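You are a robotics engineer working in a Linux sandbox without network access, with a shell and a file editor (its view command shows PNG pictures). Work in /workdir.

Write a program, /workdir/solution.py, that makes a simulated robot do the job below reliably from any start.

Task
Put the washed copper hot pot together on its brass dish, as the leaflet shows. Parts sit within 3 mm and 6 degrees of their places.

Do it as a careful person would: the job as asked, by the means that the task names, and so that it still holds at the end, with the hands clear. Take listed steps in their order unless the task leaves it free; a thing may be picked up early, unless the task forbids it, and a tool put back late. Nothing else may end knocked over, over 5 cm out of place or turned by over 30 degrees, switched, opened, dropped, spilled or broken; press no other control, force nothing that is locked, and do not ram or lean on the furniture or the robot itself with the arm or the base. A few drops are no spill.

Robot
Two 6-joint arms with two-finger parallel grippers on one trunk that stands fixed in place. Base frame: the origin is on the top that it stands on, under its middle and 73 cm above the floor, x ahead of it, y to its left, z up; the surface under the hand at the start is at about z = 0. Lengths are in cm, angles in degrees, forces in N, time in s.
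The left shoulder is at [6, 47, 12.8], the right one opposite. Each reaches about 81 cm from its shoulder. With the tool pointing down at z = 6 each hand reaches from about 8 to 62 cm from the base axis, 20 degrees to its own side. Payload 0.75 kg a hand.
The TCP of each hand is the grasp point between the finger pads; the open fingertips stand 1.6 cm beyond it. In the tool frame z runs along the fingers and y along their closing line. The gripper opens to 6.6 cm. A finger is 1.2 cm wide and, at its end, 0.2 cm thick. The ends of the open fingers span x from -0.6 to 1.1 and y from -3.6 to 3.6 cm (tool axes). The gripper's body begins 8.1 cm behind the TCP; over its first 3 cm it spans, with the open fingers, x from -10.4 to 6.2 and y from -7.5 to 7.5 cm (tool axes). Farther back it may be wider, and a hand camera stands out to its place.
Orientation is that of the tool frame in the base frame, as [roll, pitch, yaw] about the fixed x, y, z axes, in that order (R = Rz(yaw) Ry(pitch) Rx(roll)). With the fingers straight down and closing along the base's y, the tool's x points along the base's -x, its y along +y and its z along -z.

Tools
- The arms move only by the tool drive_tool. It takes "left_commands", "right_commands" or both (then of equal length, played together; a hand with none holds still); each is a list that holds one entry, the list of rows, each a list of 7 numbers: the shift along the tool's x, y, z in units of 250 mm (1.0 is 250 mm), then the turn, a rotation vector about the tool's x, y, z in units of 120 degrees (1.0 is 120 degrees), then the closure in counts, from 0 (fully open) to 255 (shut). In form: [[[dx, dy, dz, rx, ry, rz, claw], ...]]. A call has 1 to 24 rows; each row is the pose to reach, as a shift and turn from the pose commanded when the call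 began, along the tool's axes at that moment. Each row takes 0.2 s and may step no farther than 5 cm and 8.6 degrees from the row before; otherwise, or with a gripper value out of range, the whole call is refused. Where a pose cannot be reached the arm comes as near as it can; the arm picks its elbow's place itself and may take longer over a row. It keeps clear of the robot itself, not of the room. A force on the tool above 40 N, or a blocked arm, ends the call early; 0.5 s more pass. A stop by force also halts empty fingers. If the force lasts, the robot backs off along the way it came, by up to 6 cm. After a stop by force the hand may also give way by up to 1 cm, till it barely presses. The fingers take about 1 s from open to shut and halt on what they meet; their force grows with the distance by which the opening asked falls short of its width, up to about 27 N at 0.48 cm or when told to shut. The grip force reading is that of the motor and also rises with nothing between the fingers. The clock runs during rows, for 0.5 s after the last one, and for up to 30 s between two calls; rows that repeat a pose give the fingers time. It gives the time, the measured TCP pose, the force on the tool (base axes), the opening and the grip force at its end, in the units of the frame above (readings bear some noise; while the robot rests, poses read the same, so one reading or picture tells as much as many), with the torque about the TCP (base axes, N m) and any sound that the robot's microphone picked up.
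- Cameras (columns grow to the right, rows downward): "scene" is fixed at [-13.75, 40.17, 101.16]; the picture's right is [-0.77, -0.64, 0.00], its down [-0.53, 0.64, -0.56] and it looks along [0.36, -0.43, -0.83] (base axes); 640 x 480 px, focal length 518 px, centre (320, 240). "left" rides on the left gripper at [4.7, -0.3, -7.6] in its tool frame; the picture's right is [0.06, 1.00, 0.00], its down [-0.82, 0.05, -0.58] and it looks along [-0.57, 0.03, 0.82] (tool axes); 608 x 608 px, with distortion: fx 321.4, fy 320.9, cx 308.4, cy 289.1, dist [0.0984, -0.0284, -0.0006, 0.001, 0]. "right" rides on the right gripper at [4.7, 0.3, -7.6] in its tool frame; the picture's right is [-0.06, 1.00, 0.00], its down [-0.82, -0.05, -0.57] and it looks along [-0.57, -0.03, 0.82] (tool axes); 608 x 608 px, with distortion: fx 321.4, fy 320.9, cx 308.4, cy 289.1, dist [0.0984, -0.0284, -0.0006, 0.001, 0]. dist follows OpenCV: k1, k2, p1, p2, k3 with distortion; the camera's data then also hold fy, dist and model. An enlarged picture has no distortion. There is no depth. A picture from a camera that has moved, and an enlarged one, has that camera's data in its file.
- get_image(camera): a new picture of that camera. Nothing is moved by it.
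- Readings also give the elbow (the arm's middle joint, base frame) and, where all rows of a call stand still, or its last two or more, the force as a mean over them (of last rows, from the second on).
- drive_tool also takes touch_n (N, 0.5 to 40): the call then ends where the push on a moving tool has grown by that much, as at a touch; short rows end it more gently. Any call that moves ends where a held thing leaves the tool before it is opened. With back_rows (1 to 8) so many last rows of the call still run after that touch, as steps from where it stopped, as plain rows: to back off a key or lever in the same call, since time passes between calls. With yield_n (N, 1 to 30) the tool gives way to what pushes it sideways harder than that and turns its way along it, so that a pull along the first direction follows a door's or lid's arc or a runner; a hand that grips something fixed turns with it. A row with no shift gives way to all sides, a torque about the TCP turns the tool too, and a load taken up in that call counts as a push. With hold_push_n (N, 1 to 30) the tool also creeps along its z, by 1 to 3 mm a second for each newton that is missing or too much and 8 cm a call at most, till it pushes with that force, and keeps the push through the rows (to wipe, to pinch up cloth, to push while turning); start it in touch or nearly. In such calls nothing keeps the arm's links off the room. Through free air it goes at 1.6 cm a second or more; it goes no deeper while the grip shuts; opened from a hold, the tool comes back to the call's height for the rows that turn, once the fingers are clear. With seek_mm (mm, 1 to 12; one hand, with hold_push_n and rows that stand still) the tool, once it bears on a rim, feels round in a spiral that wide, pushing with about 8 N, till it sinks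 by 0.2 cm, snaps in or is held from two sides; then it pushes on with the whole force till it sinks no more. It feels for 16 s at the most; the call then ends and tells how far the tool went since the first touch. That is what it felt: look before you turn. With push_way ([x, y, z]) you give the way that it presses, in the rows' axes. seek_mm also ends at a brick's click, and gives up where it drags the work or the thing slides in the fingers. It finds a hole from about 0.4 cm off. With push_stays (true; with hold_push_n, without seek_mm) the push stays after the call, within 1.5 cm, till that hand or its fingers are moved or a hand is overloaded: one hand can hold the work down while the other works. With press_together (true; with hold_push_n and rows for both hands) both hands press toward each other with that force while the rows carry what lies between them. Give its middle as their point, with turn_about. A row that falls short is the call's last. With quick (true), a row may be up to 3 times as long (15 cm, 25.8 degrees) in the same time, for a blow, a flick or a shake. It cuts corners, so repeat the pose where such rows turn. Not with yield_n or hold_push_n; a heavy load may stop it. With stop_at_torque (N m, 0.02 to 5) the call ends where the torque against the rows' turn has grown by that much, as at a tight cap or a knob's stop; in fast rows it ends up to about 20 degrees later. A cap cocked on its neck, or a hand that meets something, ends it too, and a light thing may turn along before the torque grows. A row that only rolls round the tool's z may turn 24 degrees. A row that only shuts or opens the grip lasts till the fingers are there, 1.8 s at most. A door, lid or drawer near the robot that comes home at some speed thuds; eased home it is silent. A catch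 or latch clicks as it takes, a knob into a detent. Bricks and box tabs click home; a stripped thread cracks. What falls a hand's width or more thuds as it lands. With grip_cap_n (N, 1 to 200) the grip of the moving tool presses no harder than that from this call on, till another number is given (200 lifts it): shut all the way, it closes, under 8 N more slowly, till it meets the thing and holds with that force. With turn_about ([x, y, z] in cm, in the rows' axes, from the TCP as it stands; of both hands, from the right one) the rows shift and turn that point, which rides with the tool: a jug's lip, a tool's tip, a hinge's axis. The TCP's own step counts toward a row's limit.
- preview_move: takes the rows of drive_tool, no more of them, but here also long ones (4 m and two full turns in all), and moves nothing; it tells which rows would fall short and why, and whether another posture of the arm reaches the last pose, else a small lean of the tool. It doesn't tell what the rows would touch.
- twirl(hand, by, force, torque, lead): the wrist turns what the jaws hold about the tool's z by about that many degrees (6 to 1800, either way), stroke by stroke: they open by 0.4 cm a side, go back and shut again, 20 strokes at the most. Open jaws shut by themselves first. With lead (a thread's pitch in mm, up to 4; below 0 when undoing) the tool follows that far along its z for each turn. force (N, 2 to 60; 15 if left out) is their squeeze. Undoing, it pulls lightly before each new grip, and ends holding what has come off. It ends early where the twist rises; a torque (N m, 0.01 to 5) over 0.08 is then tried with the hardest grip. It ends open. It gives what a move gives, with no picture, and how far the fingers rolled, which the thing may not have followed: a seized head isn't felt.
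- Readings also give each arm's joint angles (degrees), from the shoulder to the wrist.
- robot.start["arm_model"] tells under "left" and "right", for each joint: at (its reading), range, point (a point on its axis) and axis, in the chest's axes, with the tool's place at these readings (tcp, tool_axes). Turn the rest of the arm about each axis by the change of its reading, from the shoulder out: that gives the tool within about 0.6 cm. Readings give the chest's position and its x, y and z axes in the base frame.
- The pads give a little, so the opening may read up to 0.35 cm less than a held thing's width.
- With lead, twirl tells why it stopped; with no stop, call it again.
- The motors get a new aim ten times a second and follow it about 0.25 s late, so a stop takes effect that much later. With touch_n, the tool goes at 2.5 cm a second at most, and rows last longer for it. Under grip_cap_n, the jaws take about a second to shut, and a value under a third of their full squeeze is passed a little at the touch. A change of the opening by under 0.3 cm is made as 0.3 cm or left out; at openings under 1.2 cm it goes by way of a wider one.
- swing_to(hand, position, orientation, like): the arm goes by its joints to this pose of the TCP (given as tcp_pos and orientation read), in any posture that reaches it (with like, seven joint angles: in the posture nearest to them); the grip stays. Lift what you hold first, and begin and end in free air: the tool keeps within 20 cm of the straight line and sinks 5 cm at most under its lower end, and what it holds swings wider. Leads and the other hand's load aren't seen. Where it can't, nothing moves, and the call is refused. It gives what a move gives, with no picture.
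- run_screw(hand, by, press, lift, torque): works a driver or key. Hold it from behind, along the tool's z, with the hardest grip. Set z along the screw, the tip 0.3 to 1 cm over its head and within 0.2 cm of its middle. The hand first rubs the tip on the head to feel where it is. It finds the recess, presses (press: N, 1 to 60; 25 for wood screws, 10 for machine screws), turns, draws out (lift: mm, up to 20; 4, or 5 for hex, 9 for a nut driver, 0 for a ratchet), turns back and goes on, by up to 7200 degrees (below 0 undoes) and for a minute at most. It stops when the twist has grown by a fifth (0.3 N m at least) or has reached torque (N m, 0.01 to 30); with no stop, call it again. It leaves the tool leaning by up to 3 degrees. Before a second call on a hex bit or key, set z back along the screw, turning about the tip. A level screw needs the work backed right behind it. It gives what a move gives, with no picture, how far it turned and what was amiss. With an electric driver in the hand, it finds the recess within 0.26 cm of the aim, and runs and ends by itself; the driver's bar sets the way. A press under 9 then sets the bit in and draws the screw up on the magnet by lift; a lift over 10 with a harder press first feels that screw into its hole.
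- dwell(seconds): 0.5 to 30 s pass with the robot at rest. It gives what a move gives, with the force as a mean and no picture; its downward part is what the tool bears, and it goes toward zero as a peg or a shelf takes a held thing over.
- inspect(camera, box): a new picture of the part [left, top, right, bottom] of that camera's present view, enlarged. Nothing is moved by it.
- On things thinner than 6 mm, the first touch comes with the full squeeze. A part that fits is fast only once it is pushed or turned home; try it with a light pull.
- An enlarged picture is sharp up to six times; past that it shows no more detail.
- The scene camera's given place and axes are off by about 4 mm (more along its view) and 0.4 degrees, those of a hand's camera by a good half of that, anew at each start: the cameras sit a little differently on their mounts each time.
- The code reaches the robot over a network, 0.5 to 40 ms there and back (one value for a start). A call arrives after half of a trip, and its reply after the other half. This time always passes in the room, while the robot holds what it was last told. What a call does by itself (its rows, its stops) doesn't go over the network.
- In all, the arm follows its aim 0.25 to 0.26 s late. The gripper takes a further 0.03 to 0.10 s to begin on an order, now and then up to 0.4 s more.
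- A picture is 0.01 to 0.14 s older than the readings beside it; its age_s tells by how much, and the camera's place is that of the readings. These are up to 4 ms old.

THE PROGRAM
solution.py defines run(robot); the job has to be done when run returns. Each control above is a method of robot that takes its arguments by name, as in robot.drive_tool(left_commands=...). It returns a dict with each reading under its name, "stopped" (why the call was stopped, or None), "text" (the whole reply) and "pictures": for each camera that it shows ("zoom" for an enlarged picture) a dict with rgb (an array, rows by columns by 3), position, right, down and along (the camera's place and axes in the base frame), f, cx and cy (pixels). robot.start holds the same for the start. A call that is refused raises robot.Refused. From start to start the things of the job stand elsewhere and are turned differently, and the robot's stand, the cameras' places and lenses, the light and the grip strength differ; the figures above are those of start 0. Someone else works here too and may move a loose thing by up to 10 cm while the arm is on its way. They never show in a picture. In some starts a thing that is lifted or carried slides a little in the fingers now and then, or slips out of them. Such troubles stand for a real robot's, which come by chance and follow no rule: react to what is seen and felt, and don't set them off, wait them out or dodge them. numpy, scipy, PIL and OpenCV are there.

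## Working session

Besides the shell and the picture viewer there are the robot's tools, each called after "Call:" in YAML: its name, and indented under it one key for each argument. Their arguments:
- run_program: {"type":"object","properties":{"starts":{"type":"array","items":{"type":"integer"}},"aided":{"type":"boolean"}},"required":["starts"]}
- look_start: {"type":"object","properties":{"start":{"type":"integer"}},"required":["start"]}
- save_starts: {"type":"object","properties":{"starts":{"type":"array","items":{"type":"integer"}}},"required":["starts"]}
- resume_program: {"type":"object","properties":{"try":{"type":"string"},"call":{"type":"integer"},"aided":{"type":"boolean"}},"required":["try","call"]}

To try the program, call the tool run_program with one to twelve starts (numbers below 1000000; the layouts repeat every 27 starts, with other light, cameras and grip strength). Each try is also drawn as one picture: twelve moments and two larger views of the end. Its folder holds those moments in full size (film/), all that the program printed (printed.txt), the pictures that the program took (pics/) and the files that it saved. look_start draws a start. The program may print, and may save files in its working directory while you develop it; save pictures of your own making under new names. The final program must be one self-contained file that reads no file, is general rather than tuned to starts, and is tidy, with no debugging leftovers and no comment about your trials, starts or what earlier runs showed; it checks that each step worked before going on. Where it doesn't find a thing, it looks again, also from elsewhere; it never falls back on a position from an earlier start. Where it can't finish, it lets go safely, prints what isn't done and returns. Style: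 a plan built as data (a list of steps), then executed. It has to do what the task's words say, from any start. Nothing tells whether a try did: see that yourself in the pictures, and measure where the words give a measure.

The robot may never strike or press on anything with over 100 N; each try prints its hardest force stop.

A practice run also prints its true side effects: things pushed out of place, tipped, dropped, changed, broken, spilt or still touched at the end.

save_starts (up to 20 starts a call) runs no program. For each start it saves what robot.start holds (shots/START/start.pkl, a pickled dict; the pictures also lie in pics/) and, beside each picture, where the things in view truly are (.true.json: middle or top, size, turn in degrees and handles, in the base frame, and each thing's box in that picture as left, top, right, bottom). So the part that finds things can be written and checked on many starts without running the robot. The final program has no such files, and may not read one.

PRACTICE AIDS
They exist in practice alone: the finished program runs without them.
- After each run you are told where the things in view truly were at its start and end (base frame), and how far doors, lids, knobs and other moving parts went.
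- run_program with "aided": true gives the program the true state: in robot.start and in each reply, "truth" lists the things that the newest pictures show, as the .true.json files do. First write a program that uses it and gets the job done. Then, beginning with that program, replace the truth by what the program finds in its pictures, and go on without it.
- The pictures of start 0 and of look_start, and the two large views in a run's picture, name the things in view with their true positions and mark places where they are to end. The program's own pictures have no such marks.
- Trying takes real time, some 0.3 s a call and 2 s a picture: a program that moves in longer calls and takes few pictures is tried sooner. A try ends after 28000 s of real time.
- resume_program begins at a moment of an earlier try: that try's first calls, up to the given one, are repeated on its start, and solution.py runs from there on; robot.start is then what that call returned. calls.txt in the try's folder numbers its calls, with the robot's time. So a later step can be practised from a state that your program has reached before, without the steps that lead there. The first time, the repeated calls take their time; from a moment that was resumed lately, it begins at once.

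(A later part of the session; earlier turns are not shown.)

```bash
cd /workdir; cat src/10_geometry.py src/20_shapes.py src/25_parts.py
```

```text
from itertools import product
from typing import NamedTuple

import cv2
import numpy as np
from scipy.ndimage import gaussian_filter1d
from scipy.spatial import ConvexHull
from scipy.spatial.transform import Rotation

inv, norm = np.linalg.inv, np.linalg.norm
UP = np.array([0.0, 0.0, 1.0])


class Trouble(Exception):
    """A move or a check did not go as planned."""


# ---------------------------------------------------------------- geometry

def turn(vectors):
    return Rotation.from_rotvec(vectors).as_matrix()


def turn_of(R):
    return Rotation.from_matrix(R).as_rotvec()


def about(axis, degrees):
    c, s = np.cos(np.radians(degrees)), np.sin(np.radians(degrees))
    R, i, j = np.zeros(np.shape(c) + (3, 3)), (axis + 1) % 3, (axis + 2) % 3
    R[..., axis, axis], R[..., i, i], R[..., i, j], R[..., j, i], R[..., j, j] = 1, c, -s, s, c
    return R


def pose(R=np.eye(3), p=(0, 0, 0)):
    T = np.zeros(np.broadcast_shapes(np.shape(R)[:-2], np.shape(p)[:-1]) + (4, 4))
    T[..., :3, :3], T[..., :3, 3], T[..., 3, 3] = R, p, 1
    return T


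def apply(T, points):
    shift = T[:3, 3] if T.ndim == 2 else T[..., None, :3, 3]
    return np.asarray(points, float) @ T[..., :3, :3].swapaxes(-1, -2) + shift


def unit(v):
    v = np.asarray(v, float)
    return v / np.maximum(norm(v, axis=-1, keepdims=True), 1e-12)


def shifted(T, shift):
    return pose(T[..., :3, :3], T[..., :3, 3] + shift)


def nudged(T, step):
    """T after a shift and a turn about its own origin, both in the outer axes."""
    return pose(turn(step[..., 3:]) @ T[:3, :3], T[:3, 3] + step[..., :3])


def step_between(A, B):
    return np.concatenate([B[..., :3, 3] - A[..., :3, 3], turn_of(B[..., :3, :3] @ A[..., :3, :3].swapaxes(-1, -2))], -1)


def angle(a, b):
    return float(np.degrees(np.arccos(np.clip(unit(a) @ unit(b), -1, 1))))


def heading(v):
    return float(np.degrees(np.arctan2(v[1], v[0])))


def wrap(degrees, period=360):
    return (degrees + period / 2) % period - period / 2


def swing(a, b):
    """The shortest turn from direction a to direction b."""
    return turn(unit(np.cross(a, b)) * np.radians(angle(a, b)))


def spread(shift, tilt, yaw=None):
    """Covariance of a pose from its standard deviations in cm and degrees."""
    turns = np.radians([tilt, tilt, tilt if yaw is None else yaw])
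    return np.diag(np.r_[np.broadcast_to(shift, 3), turns] ** 2)


def lever(arm):
    """Maps a step of a frame to the step of a frame that rides on it at that offset."""
    M = np.eye(6)
    M[:3, 3:] = np.cross(arm, np.eye(3))
    return M


# ---------------------------------------------------------------- shapes

class Lathe:
    """A turned body: a closed profile of (radius, height), optionally cut off below y = cut."""
    CELL, RIM = 0.05, 10.0

    def __init__(self, profile, at=(0, 0), cut=-np.inf, soft=()):
        self.profile, self.cut = np.array(profile, float), cut
        self.at = np.array([*at, 0.0])
        self.creases = [i for i, (r, _) in enumerate(profile) if r > 0 and i not in soft]
        cells = np.rint((self.profile + [0, self.RIM]) / self.CELL).astype(np.int32)
        outside = np.ones(cells.max(axis=0)[::-1] + int(self.RIM / self.CELL), np.uint8)
        self.field = cv2.distanceTransform(cv2.fillPoly(outside, [cells], 0), cv2.DIST_L2, 5) * self.CELL

    def distance(self, points):
        x, y, z = np.moveaxis(points - self.at, -1, 0)
        rows, columns = self.field.shape
        row = ((z + self.RIM) / self.CELL + 0.5).clip(0, rows - 1).astype(int)
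        column = (np.hypot(x, y) / self.CELL + 0.5).clip(0, columns - 1).astype(int)
        return np.hypot(self.field[row, column], np.maximum(self.cut - y, 0))

    def faces(self):
        return self.profile, np.roll(self.profile, -1, axis=0)

    def hit(self, points, eye):
        """Distance from each point to the last surface on its way to the eye, or 0."""
        a, b = self.faces()
        rise = np.where(abs(b[:, 1] - a[:, 1]) < 1e-3, 1e-3, b[:, 1] - a[:, 1])
        slope = (b[:, 0] - a[:, 0]) / rise
        p, d = (points - self.at).T[:, :, None], unit(eye - points).T[:, :, None]
        rho = a[:, 0] + slope * (p[2] - a[:, 1])
        qa = d[0] ** 2 + d[1] ** 2 - (slope * d[2]) ** 2 + 1e-12
        qb = p[0] * d[0] + p[1] * d[1] - rho * slope * d[2]
        disc = qb ** 2 - qa * (p[0] ** 2 + p[1] ** 2 - rho ** 2)
        t = (-qb + np.sqrt(abs(disc)) * np.array([1, -1])[:, None, None]) / qa
        along = (p[2] + t * d[2] - a[:, 1]) / rise
        real = (disc > 0) & (along >= 0) & (along <= 1) & (p[1] + t * d[1] > self.cut)
        return np.where(real, t, 0).max(axis=(0, 2)).clip(0)

    @staticmethod
    def rings(corners, gap):
        """Points and tangents on the circles through those corners of the profile."""
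        points, tangents = [], []
        for r, z in corners:
            phi = np.linspace(0, 2 * np.pi, int(2 * np.pi * r / gap) + 6, endpoint=False)
            points.append(np.c_[r * np.cos(phi), r * np.sin(phi), np.full(len(phi), z)])
            tangents.append(np.c_[-np.sin(phi), np.cos(phi), 0 * phi])
        return points, tangents

    def edges(self, eye, gap):
        """Points and tangents on the creases and on the outline as seen from the eye."""
        points, tangents = self.rings(self.profile[self.creases], gap)
        e = eye - self.at
        for a, b in zip(*self.faces()):
            count = int(norm(b - a) / gap + 0.5)
            if b[1] - a[1] < 0.3 or a[0] == 0 or not count:
                continue
            cosine = (a[0] + (b[0] - a[0]) / (b[1] - a[1]) * (e[2] - a[1])) / (norm(e[:2]) + 1e-9)
            for side in (-1, 1) if abs(cosine) < 0.98 else ():
                phi = np.arctan2(e[1], e[0]) + side * np.arccos(cosine)
                A, B = (np.array([r * np.cos(phi), r * np.sin(phi), z]) for r, z in (a, b))
                points.append(A + np.outer((np.arange(count) + 0.5) / count, B - A))
                tangents.append(np.tile(unit(B - A), (count, 1)))
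        points, tangents = np.vstack(points), np.vstack(tangents)
        keep = points[:, 1] > self.cut
        return points[keep] + self.at, tangents[keep]

    def skin(self):
        """A sparse cloud of points on the body's outside."""
        hull = self.profile[ConvexHull(self.profile).vertices]
        corners = [c for i, c in enumerate(hull) if not i or norm(hull[:i] - c, axis=1).min() > 0.8]
        points = np.vstack(self.rings(corners, 3.0)[0])
        return points[points[:, 1] > self.cut - 0.5] + self.at


class Shape:
    """Turned bodies, plus rods (end, end, radius); a rod of no radius is a straight edge."""

    def __init__(self, lathes, rods=(), yaw_period=0):
        self.lathes, self.yaw_period = lathes, yaw_period
        self.rods = [(np.array(a, float), np.array(b, float), radius) for a, b, radius in rods]
        self.skin = np.vstack([body.skin() for body in lathes] + [rod[:2] for rod in self.rods])
        self.radius = np.hypot(*self.skin[:, :2].T).max()
        self.middle = (self.skin.min(axis=0) + self.skin.max(axis=0)) / 2
        if not yaw_period:
            self.middle[:2] = 0
        self.span = norm(self.skin - self.middle, axis=1).max()

    def distance(self, points):
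        bars = [norm(points - (a + b) / 2, axis=-1) - norm(b - a) / 2 - radius for a, b, radius in self.rods if radius]
        return np.min([body.distance(points) for body in self.lathes] + bars, axis=0)

    def hides(self, points, eye):
        way = unit(eye - points)
        ahead = ((self.middle - points) * way).sum(axis=1).clip(0)
        hidden = norm(points + ahead[:, None] * way - self.middle, axis=1) < self.span + 0.5
        if hidden.any():
            hidden[hidden] = sum(body.hit(points[hidden], eye) > 0.07 for body in self.lathes) > 0
        return hidden

    def edges(self, eye, gap):
        found = [body.edges(eye, gap) for body in self.lathes]
        for a, b, radius in self.rods:
            count = int(norm(b - a) / gap * 1.5) + 1
            line = a + np.outer((np.arange(count) + 0.5) / count, b - a)
            across = unit(np.cross(b - a, eye - line)) * radius
            for side in (-1, 1) if radius else (0,):
                found.append((line + side * across, np.tile(unit(b - a), (count, 1))))
        points, tangents = (np.vstack(column) for column in zip(*found))
        seen = ~self.hides(points, eye)
        return points[seen], tangents[seen]


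class Block:
    """The convex hull of some corners."""

    def __init__(self, corners):
        self.planes = ConvexHull(np.array(corners, float)).equations

    def hides(self, points, eye):
        start = points @ self.planes[:, :3].T + self.planes[:, 3] - 0.1
        rate = (eye - points) @ self.planes[:, :3].T + 1e-12
        t = -start / rate
        enter = np.where(rate < 0, t, 0).max(axis=1).clip(0)
        return enter < np.where(rate > 0, t, 1).min(axis=1).clip(None, 1)


class Balls:
    """Spheres, as rows of centre and radius."""

    def __init__(self, rows):
        self.centres, self.radii = rows[:, :3], rows[:, 3]

    def distance(self, points):
        return (norm(points[..., None, :] - self.centres, axis=-1) - self.radii).min(axis=-1)

    def hides(self, points, eye):
        way, to = unit(eye - points)[:, None], self.centres - points[:, None]
        ahead = (to * way).sum(axis=2).clip(0, norm(eye - points, axis=1)[:, None])
        return (norm(to - ahead[..., None] * way, axis=2) < self.radii).any(axis=1)


def knob(at, top):
    return Lathe([(0, top - 1.5), (0.65, top - 1.5), (0.87, top - 1.25), (0.87, top - 0.25), (0.65, top), (0, top)],
                 at, soft=(1, 3))


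def handle(side):
    bends = [(8.3, -1.77, 4.4), (9.7, -1.6, 4.73), (10.28, -1.0, 4.75), (10.28, 1.0, 4.75), (9.7, 1.6, 4.73), (8.3, 1.77, 4.4)]
    bends = [(side * x, y, z) for x, y, z in bends]
    return [(bends[i], bends[i + 1], 0.37) for i in (0, 2, 4)]


SHAPES = {
    "dish": Shape([Lathe([(0, 0), (8.2, 0), (8.3, 0.1), (8.3, 1.8), (8.05, 1.8), (7.95, 1.7), (7.95, 0.6), (4.65, 0.6), (4.65, 1.25),
                          (4.42, 1.25), (4.3, 1.13), (4.3, 0.6), (3.03, 0.6), (3.03, 1.15), (2.83, 1.15), (2.72, 1.03), (2.72, 0.6), (0, 0.6)])]),
    "pan": Shape([Lathe([(0, 0), (2.48, 0), (2.6, 0.12), (2.6, 2.6), (2.3, 2.6), (2.2, 2.5), (2.2, 0.4), (0, 0.4)])]),
    "grate": Shape([Lathe([(0, 0), (1.95, 0), (2.1, 0.17), (2.1, 0.8), (2.8, 0.8), (2.8, 1.6), (0, 1.6)])]),
    "pedestal": Shape([Lathe([(3.7, 0), (4.1, 0), (4.1, 2.1), (4.1, 4.0), (4.1, 6), (3.85, 6), (3.7, 5.85), (3.7, 4), (3.7, 2.1)])]),
    "pot": Shape([Lathe([(3.15, 0), (3.62, 0), (3.62, 0.78), (4.4, 0.8), (6.49, 1.25), (7.75, 2.7), (8.17, 5.4), (8.36, 5.47),
                         (8.36, 5.75), (7.77, 5.75), (7.34, 2.98), (6.29, 1.68), (2.71, 1.23), (2.5, 5.35), (2.95, 5.35),
                         (2.95, 5.75), (2.3, 5.75), (2.21, 9.95), (1.91, 9.95), (2.41, 0.79), (3.15, 0.79)],
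                        soft=(3, 5, 6))],
                 handle(1) + handle(-1), 180),
    "lid": Shape([Lathe([(2.57, 0.65), (3.3, 0.65), (3.3, 0), (3.6, 0), (3.6, 0.65), (7.2, 0.65), (7.2, 0), (7.55, 0),
                         (7.55, 0.65), (8.5, 0.65), (8.5, 1.0), (2.57, 1.0)], cut=0.3), knob((0, 5.0), 3.0)],
                 [((s * 2.57, 0.3, z), (s * 8.5, 0.3, z), 0) for s in (-1, 1) for z in (0.65, 1.0)], 360),
    "pipe": Shape([Lathe([(2.4, 0), (2.65, 0), (2.65, 2.25), (2.65, 2.65), (2.2, 2.65), (2.2, 6.6), (1.95, 6.6), (1.88, 6.5),
                          (1.88, 2.3), (2.4, 2.3)])]),
    "damper": Shape([Lathe([(0, 0), (1.65, 0), (1.8, 0.17), (1.8, 0.8), (2.5, 0.8), (2.5, 1.2), (0, 1.2)]),
                     knob((0, 0), 3.2)]),
}
FINGER_EDGES = Shape([], [(np.multiply(a, (1, side, 1)), np.multiply(b, (1, side, 1)), 0) for side in (1, -1) for a, b in (
    ((0.78, 3.3, 1.6), (-0.2, 3.32, 1.6)), ((0.8, 3.45, 1.6), (1.43, 4.7, -1.4)), ((-0.19, 3.3, 1.6), (-1.12, 3.3, -4.0)))], 360)


class Look(NamedTuple):
    """How a part is told from other things."""
    colour: str
    share: float            # the share of its outline that has that colour
    sure: float             # the likeness from which a match counts
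    tilts: tuple = (0,)     # how it may lean on the board's edge
    plain: tuple = None     # radius and height of a face that is evenly lit


LOOKS = {
    "dish": Look("brass", 0.6, 0.5),
    "pan": Look("black", 0.6, 0.56, (0, -14)),
    "grate": Look("black", 0.6, 0.6, (0, -14), (2.3, 1.6)),
    "pedestal": Look("copper", 0.45, 0.51),
    "pot": Look("copper", 0.12, 0.45),
    "lid": Look("copper", 0.55, 0.54),
    "pipe": Look("copper", 0.6, 0.57, (0, -14)),
    "damper": Look("brass", 0.3, 0.5, (0, -14, -28)),
}


class Grip(NamedTuple):
    """How a part is pinched, in its own frame."""
    low: float      # height of the fingertips over the part's foot
    deep: float     # how far the fingertips go past the pinch
    width: float    # the opening on the part
    room: float     # the opening before and after
    at: tuple = (0, 0)
    wall: float = 0.0   # the radius of a wall that is pinched
    bend: float = 48.0  # a straighter elbow feels its own friction as a large force


GRIPS = {
    "pan": Grip(1.1, 0.8, 5.0, 6.6),
    "grate": Grip(0.45, 0.8, 5.49, 6.6),
    "pedestal": Grip(3.9, 1.1, 0.4, 2.0, wall=3.9),
    "pot": Grip(7.4, 1.4, 4.55, 6.6, bend=66),
    "lid": Grip(1.4, 0.8, 1.7, 3.4, at=(0, 5.0)),
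    "pipe": Grip(4.0, 1.4, 4.4, 6.6),
    "damper": Grip(1.6, 0.8, 1.68, 3.4),
}


class Step(NamedTuple):
    """A part goes on another."""
    part: str
    on: str
    rise: float         # how high it sits there
    high: float         # how far over that it arrives
    low: float          # and is lined up
    aside: float = 0.0  # how far from the middle it arrives
    yaw: float = None   # its turn, where that matters


PLAN = [
    Step("pan", "dish", 0.6, 3.2, 1.0),
    Step("grate", "pan", 1.8, 3.2, 1.25),
    Step("pedestal", "dish", 0.6, 5.6, 1.1),
    Step("pot", "pedestal", 5.21, 3.2, 1.25),
    Step("lid 1", "pot", 5.1, 6.4, 1.3, aside=1.5, yaw=0),
    Step("lid 2", "pot", 5.1, 6.4, 1.3, aside=1.5, yaw=180),
    Step("pipe", "pot", 7.75, 4.5, 2.7),
    Step("damper", "pipe", 5.8, 3.0, 1.25),
]
```

```bash
cd /workdir; cat src/30_vision.py src/35_search.py src/40_belief.py
```

```text
# ---------------------------------------------------------------- vision

def camera_pose(data):
    return pose(Rotation.from_matrix(np.c_[data["right"], data["down"], data["along"]]).as_matrix(), data["position"])


class Picture:
    """A pinhole picture with its camera's pose as the robot reads it."""

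    def __init__(self, data):
        self.pose = camera_pose(data)
        self.focal = np.array([data["f"], data.get("fy", data["f"])], float)
        self.centre = np.array([data["cx"], data["cy"]], float) - 0.5
        self.rgb = np.ascontiguousarray(data["rgb"], np.uint8)
        if data.get("dist") is not None:
            K, cropped = (np.r_[np.c_[np.diag(self.focal * k), self.centre], [[0, 0, 1]]] for k in (1, 1.1))
            self.rgb = cv2.undistort(self.rgb, K, np.asarray(data["dist"], float), None, cropped)
            self.focal *= 1.1
        self.size = np.array(self.rgb.shape[1::-1])
        self.smooth = cv2.GaussianBlur(self.rgb.astype(np.float32), (0, 0), 0.9)
        self.dx, self.dy = (cv2.Sobel(self.smooth, cv2.CV_32F, i, 1 - i, scale=1 / 8) for i in (1, 0))
        coarse = self.smooth[::4, ::4].reshape(-1, 3) + 3
        self.white = np.median(coarse[coarse.sum(axis=1) >= np.percentile(coarse.sum(axis=1), 65)], axis=0)
        self.maps = {}
        self.grain = max(0.15, float(np.median(norm(self.dx[::3, ::3], axis=2))))

    def project(self, points):
        """Pixels of points given in the camera's frame."""
        return points[..., :2] / np.maximum(points[..., 2:], 0.5) * self.focal + self.centre

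    def inside(self, pixels, border=3):
        return np.all((pixels > border) & (pixels < self.size - 1 - border), axis=-1)

    @staticmethod
    def sample(image, pixels):
        pixels = pixels.astype(np.float32)
        return cv2.remap(image, pixels[..., 0], pixels[..., 1], cv2.INTER_LINEAR)

    def tints(self, pixels):
        """Redness, yellowness and lightness against the picture's white."""
        r, g, b = np.moveaxis(np.log((self.sample(self.smooth, pixels) + 3) / self.white), -1, 0)
        return r - g, g - b, (r + g + b) / 3

    def peaks(self, pixels, normals, reach):
        """Strength (0 to 1) and exact offset of the edges that cross each pixel's normal."""
        offsets = np.arange(-reach - 1, reach + 2)
        line = pixels[:, None] + offsets[:, None] * normals[:, None]
        sides = normals[:, None, ::-1] * [1, -1]
        dx, dy = (sum(self.sample(d, line + k * sides) for k in (-2, 0, 2)) / 3 for d in (self.dx, self.dy))
        nx, ny = normals.T[:, :, None, None]
        across, lengthwise = norm(dx * nx + dy * ny, axis=2), norm(dx * ny - dy * nx, axis=2)
        before, here, after = across[:, :-2], across[:, 1:-1], across[:, 2:]
        floor = 1.5 * self.grain + 0.012 * self.sample(self.smooth, line[:, 1:-1]).mean(axis=2)
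        clear = np.maximum(here - 2.0 * lengthwise[:, 1:-1] - 0.5 * floor, 0)
        strength = clear / (clear + floor) * ((here > before) & (here >= after))
        exact = offsets[1:-1] + (0.5 * (after - before) / np.maximum(2 * here - before - after, 1e-6)).clip(-0.5, 0.5)
        return strength, exact


def screened(points, eye, screens):
    """Which points are hidden from the eye by any of those (body, pose)."""
    hidden = np.zeros(len(points), bool)
    for screen, S in screens:
        if not hidden.all():
            hidden[~hidden] = screen.hides(apply(inv(S), points[~hidden]), apply(inv(S), eye))
    return hidden


def outline(picture, camera, shape, T, screens=(), count=420):
    """The visible edge points of a shape at T: pixels, normals, their motion per step of T, and their share."""
    view = inv(camera) @ T
    eye = inv(view)[:3, 3]
    gap = max(shape.radius * 22 / count, 3 * view[2, 3] / picture.focal[0])
    points, tangents = shape.edges(eye, gap)
    local = apply(view, points)
    pixels = picture.project(local)
    seen = picture.inside(pixels) & (local[:, 2] > 2)
    seen[seen] = ~screened(apply(T, points[seen]), camera[:3, 3], screens)
    points, tangents, local, pixels = points[seen], tangents[seen], local[seen], pixels[seen]
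    way = unit(picture.project(local + 0.01 * tangents @ view[:3, :3].T) - pixels)
    normals = way[:, ::-1] * [1, -1]
    rate = normals * picture.focal / local[:, 2:]
    shift = np.c_[rate, -(rate * local[:, :2]).sum(axis=1) / local[:, 2]] @ camera[:3, :3].T
    return pixels, normals, np.c_[shift, np.cross(points @ T[:3, :3].T, shift)], seen.sum() / max(len(seen), 1)


class Fit(NamedTuple):
    """A shape's pose in one picture, as seen from the assumed camera pose."""
    T: np.ndarray
    info: np.ndarray = np.zeros((6, 6))
    support: float = 0.0    # how well its visible edges lie on those of the picture
    count: int = 0          # the number of visible edge points
    share: float = 0.0      # their share of all that face the camera

    def good(self, need=0.3):
        return self.support > need and self.count >= 25


def pull(strength, exact, motion, step, width):
    """Weight and offset of the edge that draws each point, after the points moved by step."""
    pulls = strength * np.exp(-0.5 * ((exact - (motion @ step)[:, None]) / width) ** 2)
    best = pulls.argmax(axis=1)
    rows = np.arange(len(best))
    return pulls[rows, best], exact[rows, best]


def climb(strength, exact, motion, prior, mean, step, widths):
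    for width in widths:
        weight, offset = pull(strength, exact, motion, step, width)
        weighted = motion.T * weight / (2 * width) ** 2
        step = np.linalg.solve(weighted @ motion + prior, weighted @ offset + prior @ mean)
    return step


def search(strength, motion, mean, cov, reach, rng):
    """Steps that put many points on edges, by sampling that narrows down round the best ones."""
    rows = np.arange(len(motion))[::max(1, len(motion) // 160)]
    root, prior = np.linalg.cholesky(cov), inv(cov)
    steps = np.vstack([np.zeros(6), mean, mean + rng.normal(size=(1500, 6)) @ root.T])
    widest = max(1.5, reach / 9)
    for width in np.geomspace(widest, 1.2, 5):
        field = (gaussian_filter1d(strength[rows], width, axis=1) * width * 2.5).clip(0, 1)
        at = np.rint(steps @ motion[rows].T + reach).clip(0, 2 * reach).astype(int)
        score = field[np.arange(len(rows)), at].mean(axis=1)
        score -= 0.004 * np.einsum("ni,ij,nj->n", steps - mean, prior, steps - mean)
        best = steps[np.argsort(-score)[:40]]
        near = np.linalg.cholesky(inv(motion[rows].T @ motion[rows] / len(rows) / (0.6 * width) ** 2 + 3 * prior))
        steps = np.vstack([best, np.repeat(best, 25, axis=0) + rng.normal(size=(1000, 6)) @ near.T])
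    return best[[0, 4, 12, 30]]


def fit(picture, camera, shape, guess, cov, screens=(), scales=(1, 0.4, 0)):
    """Lays the shape's edges on those of the picture, near the guess with that covariance."""
    rng, prior, T = np.random.default_rng(0), inv(cov), guess
    for scale in scales:
        pixels, normals, motion, share = outline(picture, camera, shape, T, screens)
        if len(pixels) < 12:
            return Fit(guess)
        if not shape.yaw_period:
            motion[:, 3:] -= np.outer(motion[:, 3:] @ T[:3, 2], T[:3, 2])
        mean = step_between(T, guess)
        wander = np.sqrt(np.einsum("ni,ij,nj->n", motion, cov, motion).mean())
        reach = int(np.clip(3 * wander * scale + 6, 6, 60))
        strength, exact = picture.peaks(pixels, normals, reach)
        starts = [np.zeros(6)]
        if scale:
            starts += list(search(strength, motion, mean * (scale == 1), cov * scale ** 2, reach, rng))
        steps = [climb(strength, exact, motion, prior, mean, s, (2, 1.5, 1.2, 1, 1, 1)) for s in starts]
        step = max(steps, key=lambda s: pull(strength, exact, motion, s, 1.0)[0].mean()
                   - 0.004 * (s - mean) @ prior @ (s - mean))
        T = nudged(T, step)
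    weight = pull(strength, exact, motion, step, 1.0)[0]
    return Fit(T, motion.T * weight @ motion / 2.0 ** 2, float(weight.mean()), len(weight), share)


def edge_maps(picture, level):
    """For eight directions, how well each pixel of the shrunken picture lies on an edge across it."""
    if level not in picture.maps:
        scale = 2 ** (-level / 2)
        small = cv2.resize(picture.rgb.astype(np.float32), None, fx=scale, fy=scale, interpolation=cv2.INTER_AREA)
        small = cv2.GaussianBlur(small, (0, 0), 0.7)
        dx, dy = (cv2.Sobel(small, cv2.CV_32F, i, 1 - i, scale=1 / 8) for i in (1, 0))
        floor = 2 * picture.grain * scale + 0.02 * small.mean(axis=2)
        maps = []
        for c, s, _ in about(2, np.arange(8) * 22.5)[..., 0].astype(np.float32):
            across, lengthwise = norm(dx * c + dy * s, axis=2), norm(dx * s - dy * c, axis=2)
            beside = [cv2.warpAffine(across, np.float32([[1, 0, k * c], [0, 1, k * s]]), across.shape[::-1]) for k in (-1, 1)]
            clear = np.maximum(across - 1.5 * lengthwise - 0.5 * floor, 0) * (across >= np.maximum(*beside))
            lines = (3.2 * cv2.GaussianBlur(clear / (clear + floor), (0, 0), 1.1)).clip(0, 1)
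            maps.append(np.pad(lines - 0.6 * cv2.GaussianBlur(lines, (0, 0), 4), 60))
        picture.maps[level] = maps
    return picture.maps[level]


def scan(picture, camera, shape, rests, floor, allowed):
    """Slides the shape's edges over the picture, in each resting turn. Returns (score, pose) of the likely places."""
    eye, found = camera[:3, 3], []

    def resting(pixel, R):
        ray = camera[:3, :3] @ np.r_[(pixel - picture.centre) / picture.focal, 1]
        height = floor - ((shape.skin - shape.middle) @ R[2]).min()
        depth = (height - eye[2]) / min(ray[2], -1e-3)
        return pose(R, eye + depth * ray - R @ shape.middle), depth

    cells = np.ceil(picture.size / picture.focal / 0.26).astype(int)
    size = picture.size / cells
    for cell in product(*map(range, cells)):
        middle = (np.array(cell) + 0.5) * size
        T, depth = resting(middle, np.eye(3))
        zoom = picture.focal[0] / max(depth, 1e-3)
        if not 8 < depth < 2.3 * eye[2] or zoom * shape.radius < 7 or not allowed(T[:3, 3], 0.3 * depth):
            continue
        level = max(0, int(round(2 * np.log2(zoom * shape.radius ** 0.75 / 11))))
        scale, maps = 2 ** (-level / 2), edge_maps(picture, level)
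        low = np.floor((middle - size / 2) * scale).astype(int)
        width, height = np.minimum(np.ceil(size * scale).astype(int) + 1, np.array(maps[0].shape[::-1]) - 120 - low)
        for R in rests:
            view = inv(camera) @ resting(middle, R)[0]
            points, tangents = shape.edges(inv(view)[:3, 3], 3.5 / (zoom * scale))
            pixels = picture.project(apply(view, points))
            way = picture.project(apply(view, points + 0.01 * tangents)) - pixels
            bins = np.rint(np.degrees(np.arctan2(way[:, 0], -way[:, 1])) / 22.5).astype(int) % 8
            corners = np.rint((pixels - middle) * scale).astype(int).clip(-60, 60) + low + 60
            score = sum(maps[k][v:v + height, u:u + width] for k, (u, v) in zip(bins, corners)) / len(bins)
            rows, columns = np.nonzero((score >= cv2.dilate(score, np.ones((11, 11)))) & (score > 0.13))
            for i in np.argsort(-score[rows, columns])[:5]:
                T = resting((low + [columns[i], rows[i]] + 0.5) / scale - 0.5, R)[0]
                if allowed(apply(T, shape.middle), 0):
                    found.append((float(score[rows[i], columns[i]]), T))
    return sorted(found, key=lambda item: -item[0])


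def likeness(picture, camera, kind, found, screens):
    """From 0 to 1, how surely a fit shows a part of that kind: by its edges, its silhouette and its colour."""
    shape, look, view = SHAPES[kind], LOOKS[kind], inv(camera) @ found.T
    if found.share < 0.45:
        return 0.0
    eye, depth = inv(view)[:3, 3], apply(view, shape.middle)[2]

    def rays(where):
        return np.c_[(where - picture.centre) / picture.focal, np.ones(len(where))]

    def covered(where):
        return shape.hides(apply(inv(view), rays(where) * (depth + 2 * shape.span)), eye)

    pixels, normals, motion, _ = outline(picture, camera, shape, found.T, screens)
    rim = covered(pixels + 1.5 * normals) != covered(pixels - 1.5 * normals)
    low, high = pixels.min(axis=0, initial=np.inf), pixels.max(axis=0, initial=0)
    if rim.sum() < 10:
        return 0.0
    silhouette = pull(*picture.peaks(pixels[rim], normals[rim], 4), motion[rim], np.zeros(6), 1.3)[0].mean()
    grid = low + (high - low) * np.array(list(product(np.linspace(-0.2, 1.2, 22), repeat=2)))
    grid = grid[picture.inside(grid) & ~screened(apply(camera, rays(grid) * depth), camera[:3, 3], screens)]
    within = covered(grid)
    if min(within.sum(), (~within).sum()) < 10:
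        return 0.0
    red, yellow, light = (tint[0] for tint in picture.tints(grid[None]))
    matches = {"brass": (yellow > 0.3) & (yellow > 1.7 * red), "copper": (red > 0.22) & (yellow < 1.7 * red),
               "black": (np.hypot(red, yellow) < 0.25) & (light < np.percentile(light[~within], 70) - 0.25)}
    score = (found.support + silhouette) / 2 * min(1, matches[look.colour][within].mean() / look.share)
    if look.plain:
        radius, height = look.plain
        face = np.vstack(Lathe.rings([(radius * k, height) for k in (0.3, 0.7, 1)], 0.5)[0])
        shade = np.log(picture.sample(picture.smooth, picture.project(apply(view, face))[None])[0].mean(axis=1) + 3)
        score *= np.mean(abs(shade - np.median(shade)) < 0.25)
    return score


def handle_yaw(picture, camera, shape, T, screens):
    """By how many degrees the brass handles stand off where T has them, or 0 if the picture leaves that open."""
    yaws, eye, along = np.arange(-90, 90), camera[:3, 3], np.linspace(0.15, 1, 7)[:, None]
    turned = T @ pose(about(2, yaws))
    points = apply(turned, np.vstack([a + along * (b - a) for a, b, _ in shape.rods]))
    ends = apply(turned, np.repeat([a for a, _, _ in shape.rods], len(along), axis=0))
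    across = 0.65 * unit(np.cross(points - ends, eye - points))
    pixels = picture.project(apply(inv(camera), [points, points + across, points - across]))
    seen = picture.inside(pixels).all(axis=0)
    seen[seen] = ~screened(points[seen], eye, screens + [(shape, T)])
    on, left, right = ((yellow > 0.25) & (yellow > 1.5 * red) for red, yellow, _ in map(picture.tints, pixels))
    score = gaussian_filter1d((seen & on & ~left & ~right).sum(axis=1) / seen.sum(axis=1).clip(14), 1.5, mode="wrap")
    best = yaws[score.argmax()]
    return best if score.max() > max(0.4, 2 * score[abs(wrap(yaws - best, 180)) > 15].max()) else 0


# ---------------------------------------------------------------- belief

class Belief:
    """One Gaussian over the errors of all frames: cameras, joints and things."""

    def __init__(self):
        self.cov, self.frames = np.zeros((0, 0)), []

    def enrol(self, frame):
        self.frames.append(frame)
        self.cov = np.pad(self.cov, (0, 6))
        return slice(len(self.cov) - 6, len(self.cov))

    @staticmethod
    def relation(frame, viewer):
        """How a step of the frame, as the viewer sees it, depends on the errors."""
        return frame.dependence() - lever(frame.T[:3, 3] - viewer.T[:3, 3]) @ viewer.dependence()

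    def doubt(self, frame, viewer):
        H = self.relation(frame, viewer)
        return H @ self.cov @ H.T

    def learn(self, frame, viewer, prior, step, info):
        """Takes in that the frame was seen a step away from where it was expected with that prior."""
        gain = self.cov @ self.relation(frame, viewer).T @ inv(prior)
        self.update(gain, step, prior - inv(inv(prior) + info))

    def impose(self, frame, step, noise):
        """Takes in that the frame lies a step away on the table."""
        H = frame.dependence()
        total = H @ self.cov @ H.T + noise
        self.update(self.cov @ H.T @ inv(total), step, total)

    def update(self, gain, step, shrink):
        self.cov -= gain @ shrink @ gain.T
        self.cov = (self.cov + self.cov.T) / 2
        for each in self.frames:
            each.correct(gain[each.slot] @ step)


class Frame:
    """A pose that rides on a parent frame, or on the table, and whose error is part of the belief."""

    def __init__(self, belief, local, cov, parent=None):
        self.belief, self.slot = belief, belief.enrol(self)
        self.reset(local, cov, parent)

    def reset(self, local, cov, parent=None):
        self.local, self.parent = local, parent
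        self.loosen(cov, keep=0)

    def loosen(self, cov, keep=1):
        self.belief.cov[self.slot] *= keep
        self.belief.cov[:, self.slot] *= keep
        self.belief.cov[self.slot, self.slot] += cov

    @property
    def T(self):
        return self.parent.T @ self.local if self.parent else self.local

    def freedom(self):
        return np.eye(6)

    def correct(self, step):
        self.local = nudged(self.local, step)

    def dependence(self):
        J, R = np.zeros((6, len(self.belief.cov))), np.eye(3)
        if self.parent:
            P = self.parent.T
            R = P[:3, :3]
            J = lever(R @ self.local[:3, 3]) @ self.parent.dependence()
        J[:, self.slot] += np.kron(np.eye(2), R) @ self.freedom()
        return J
```

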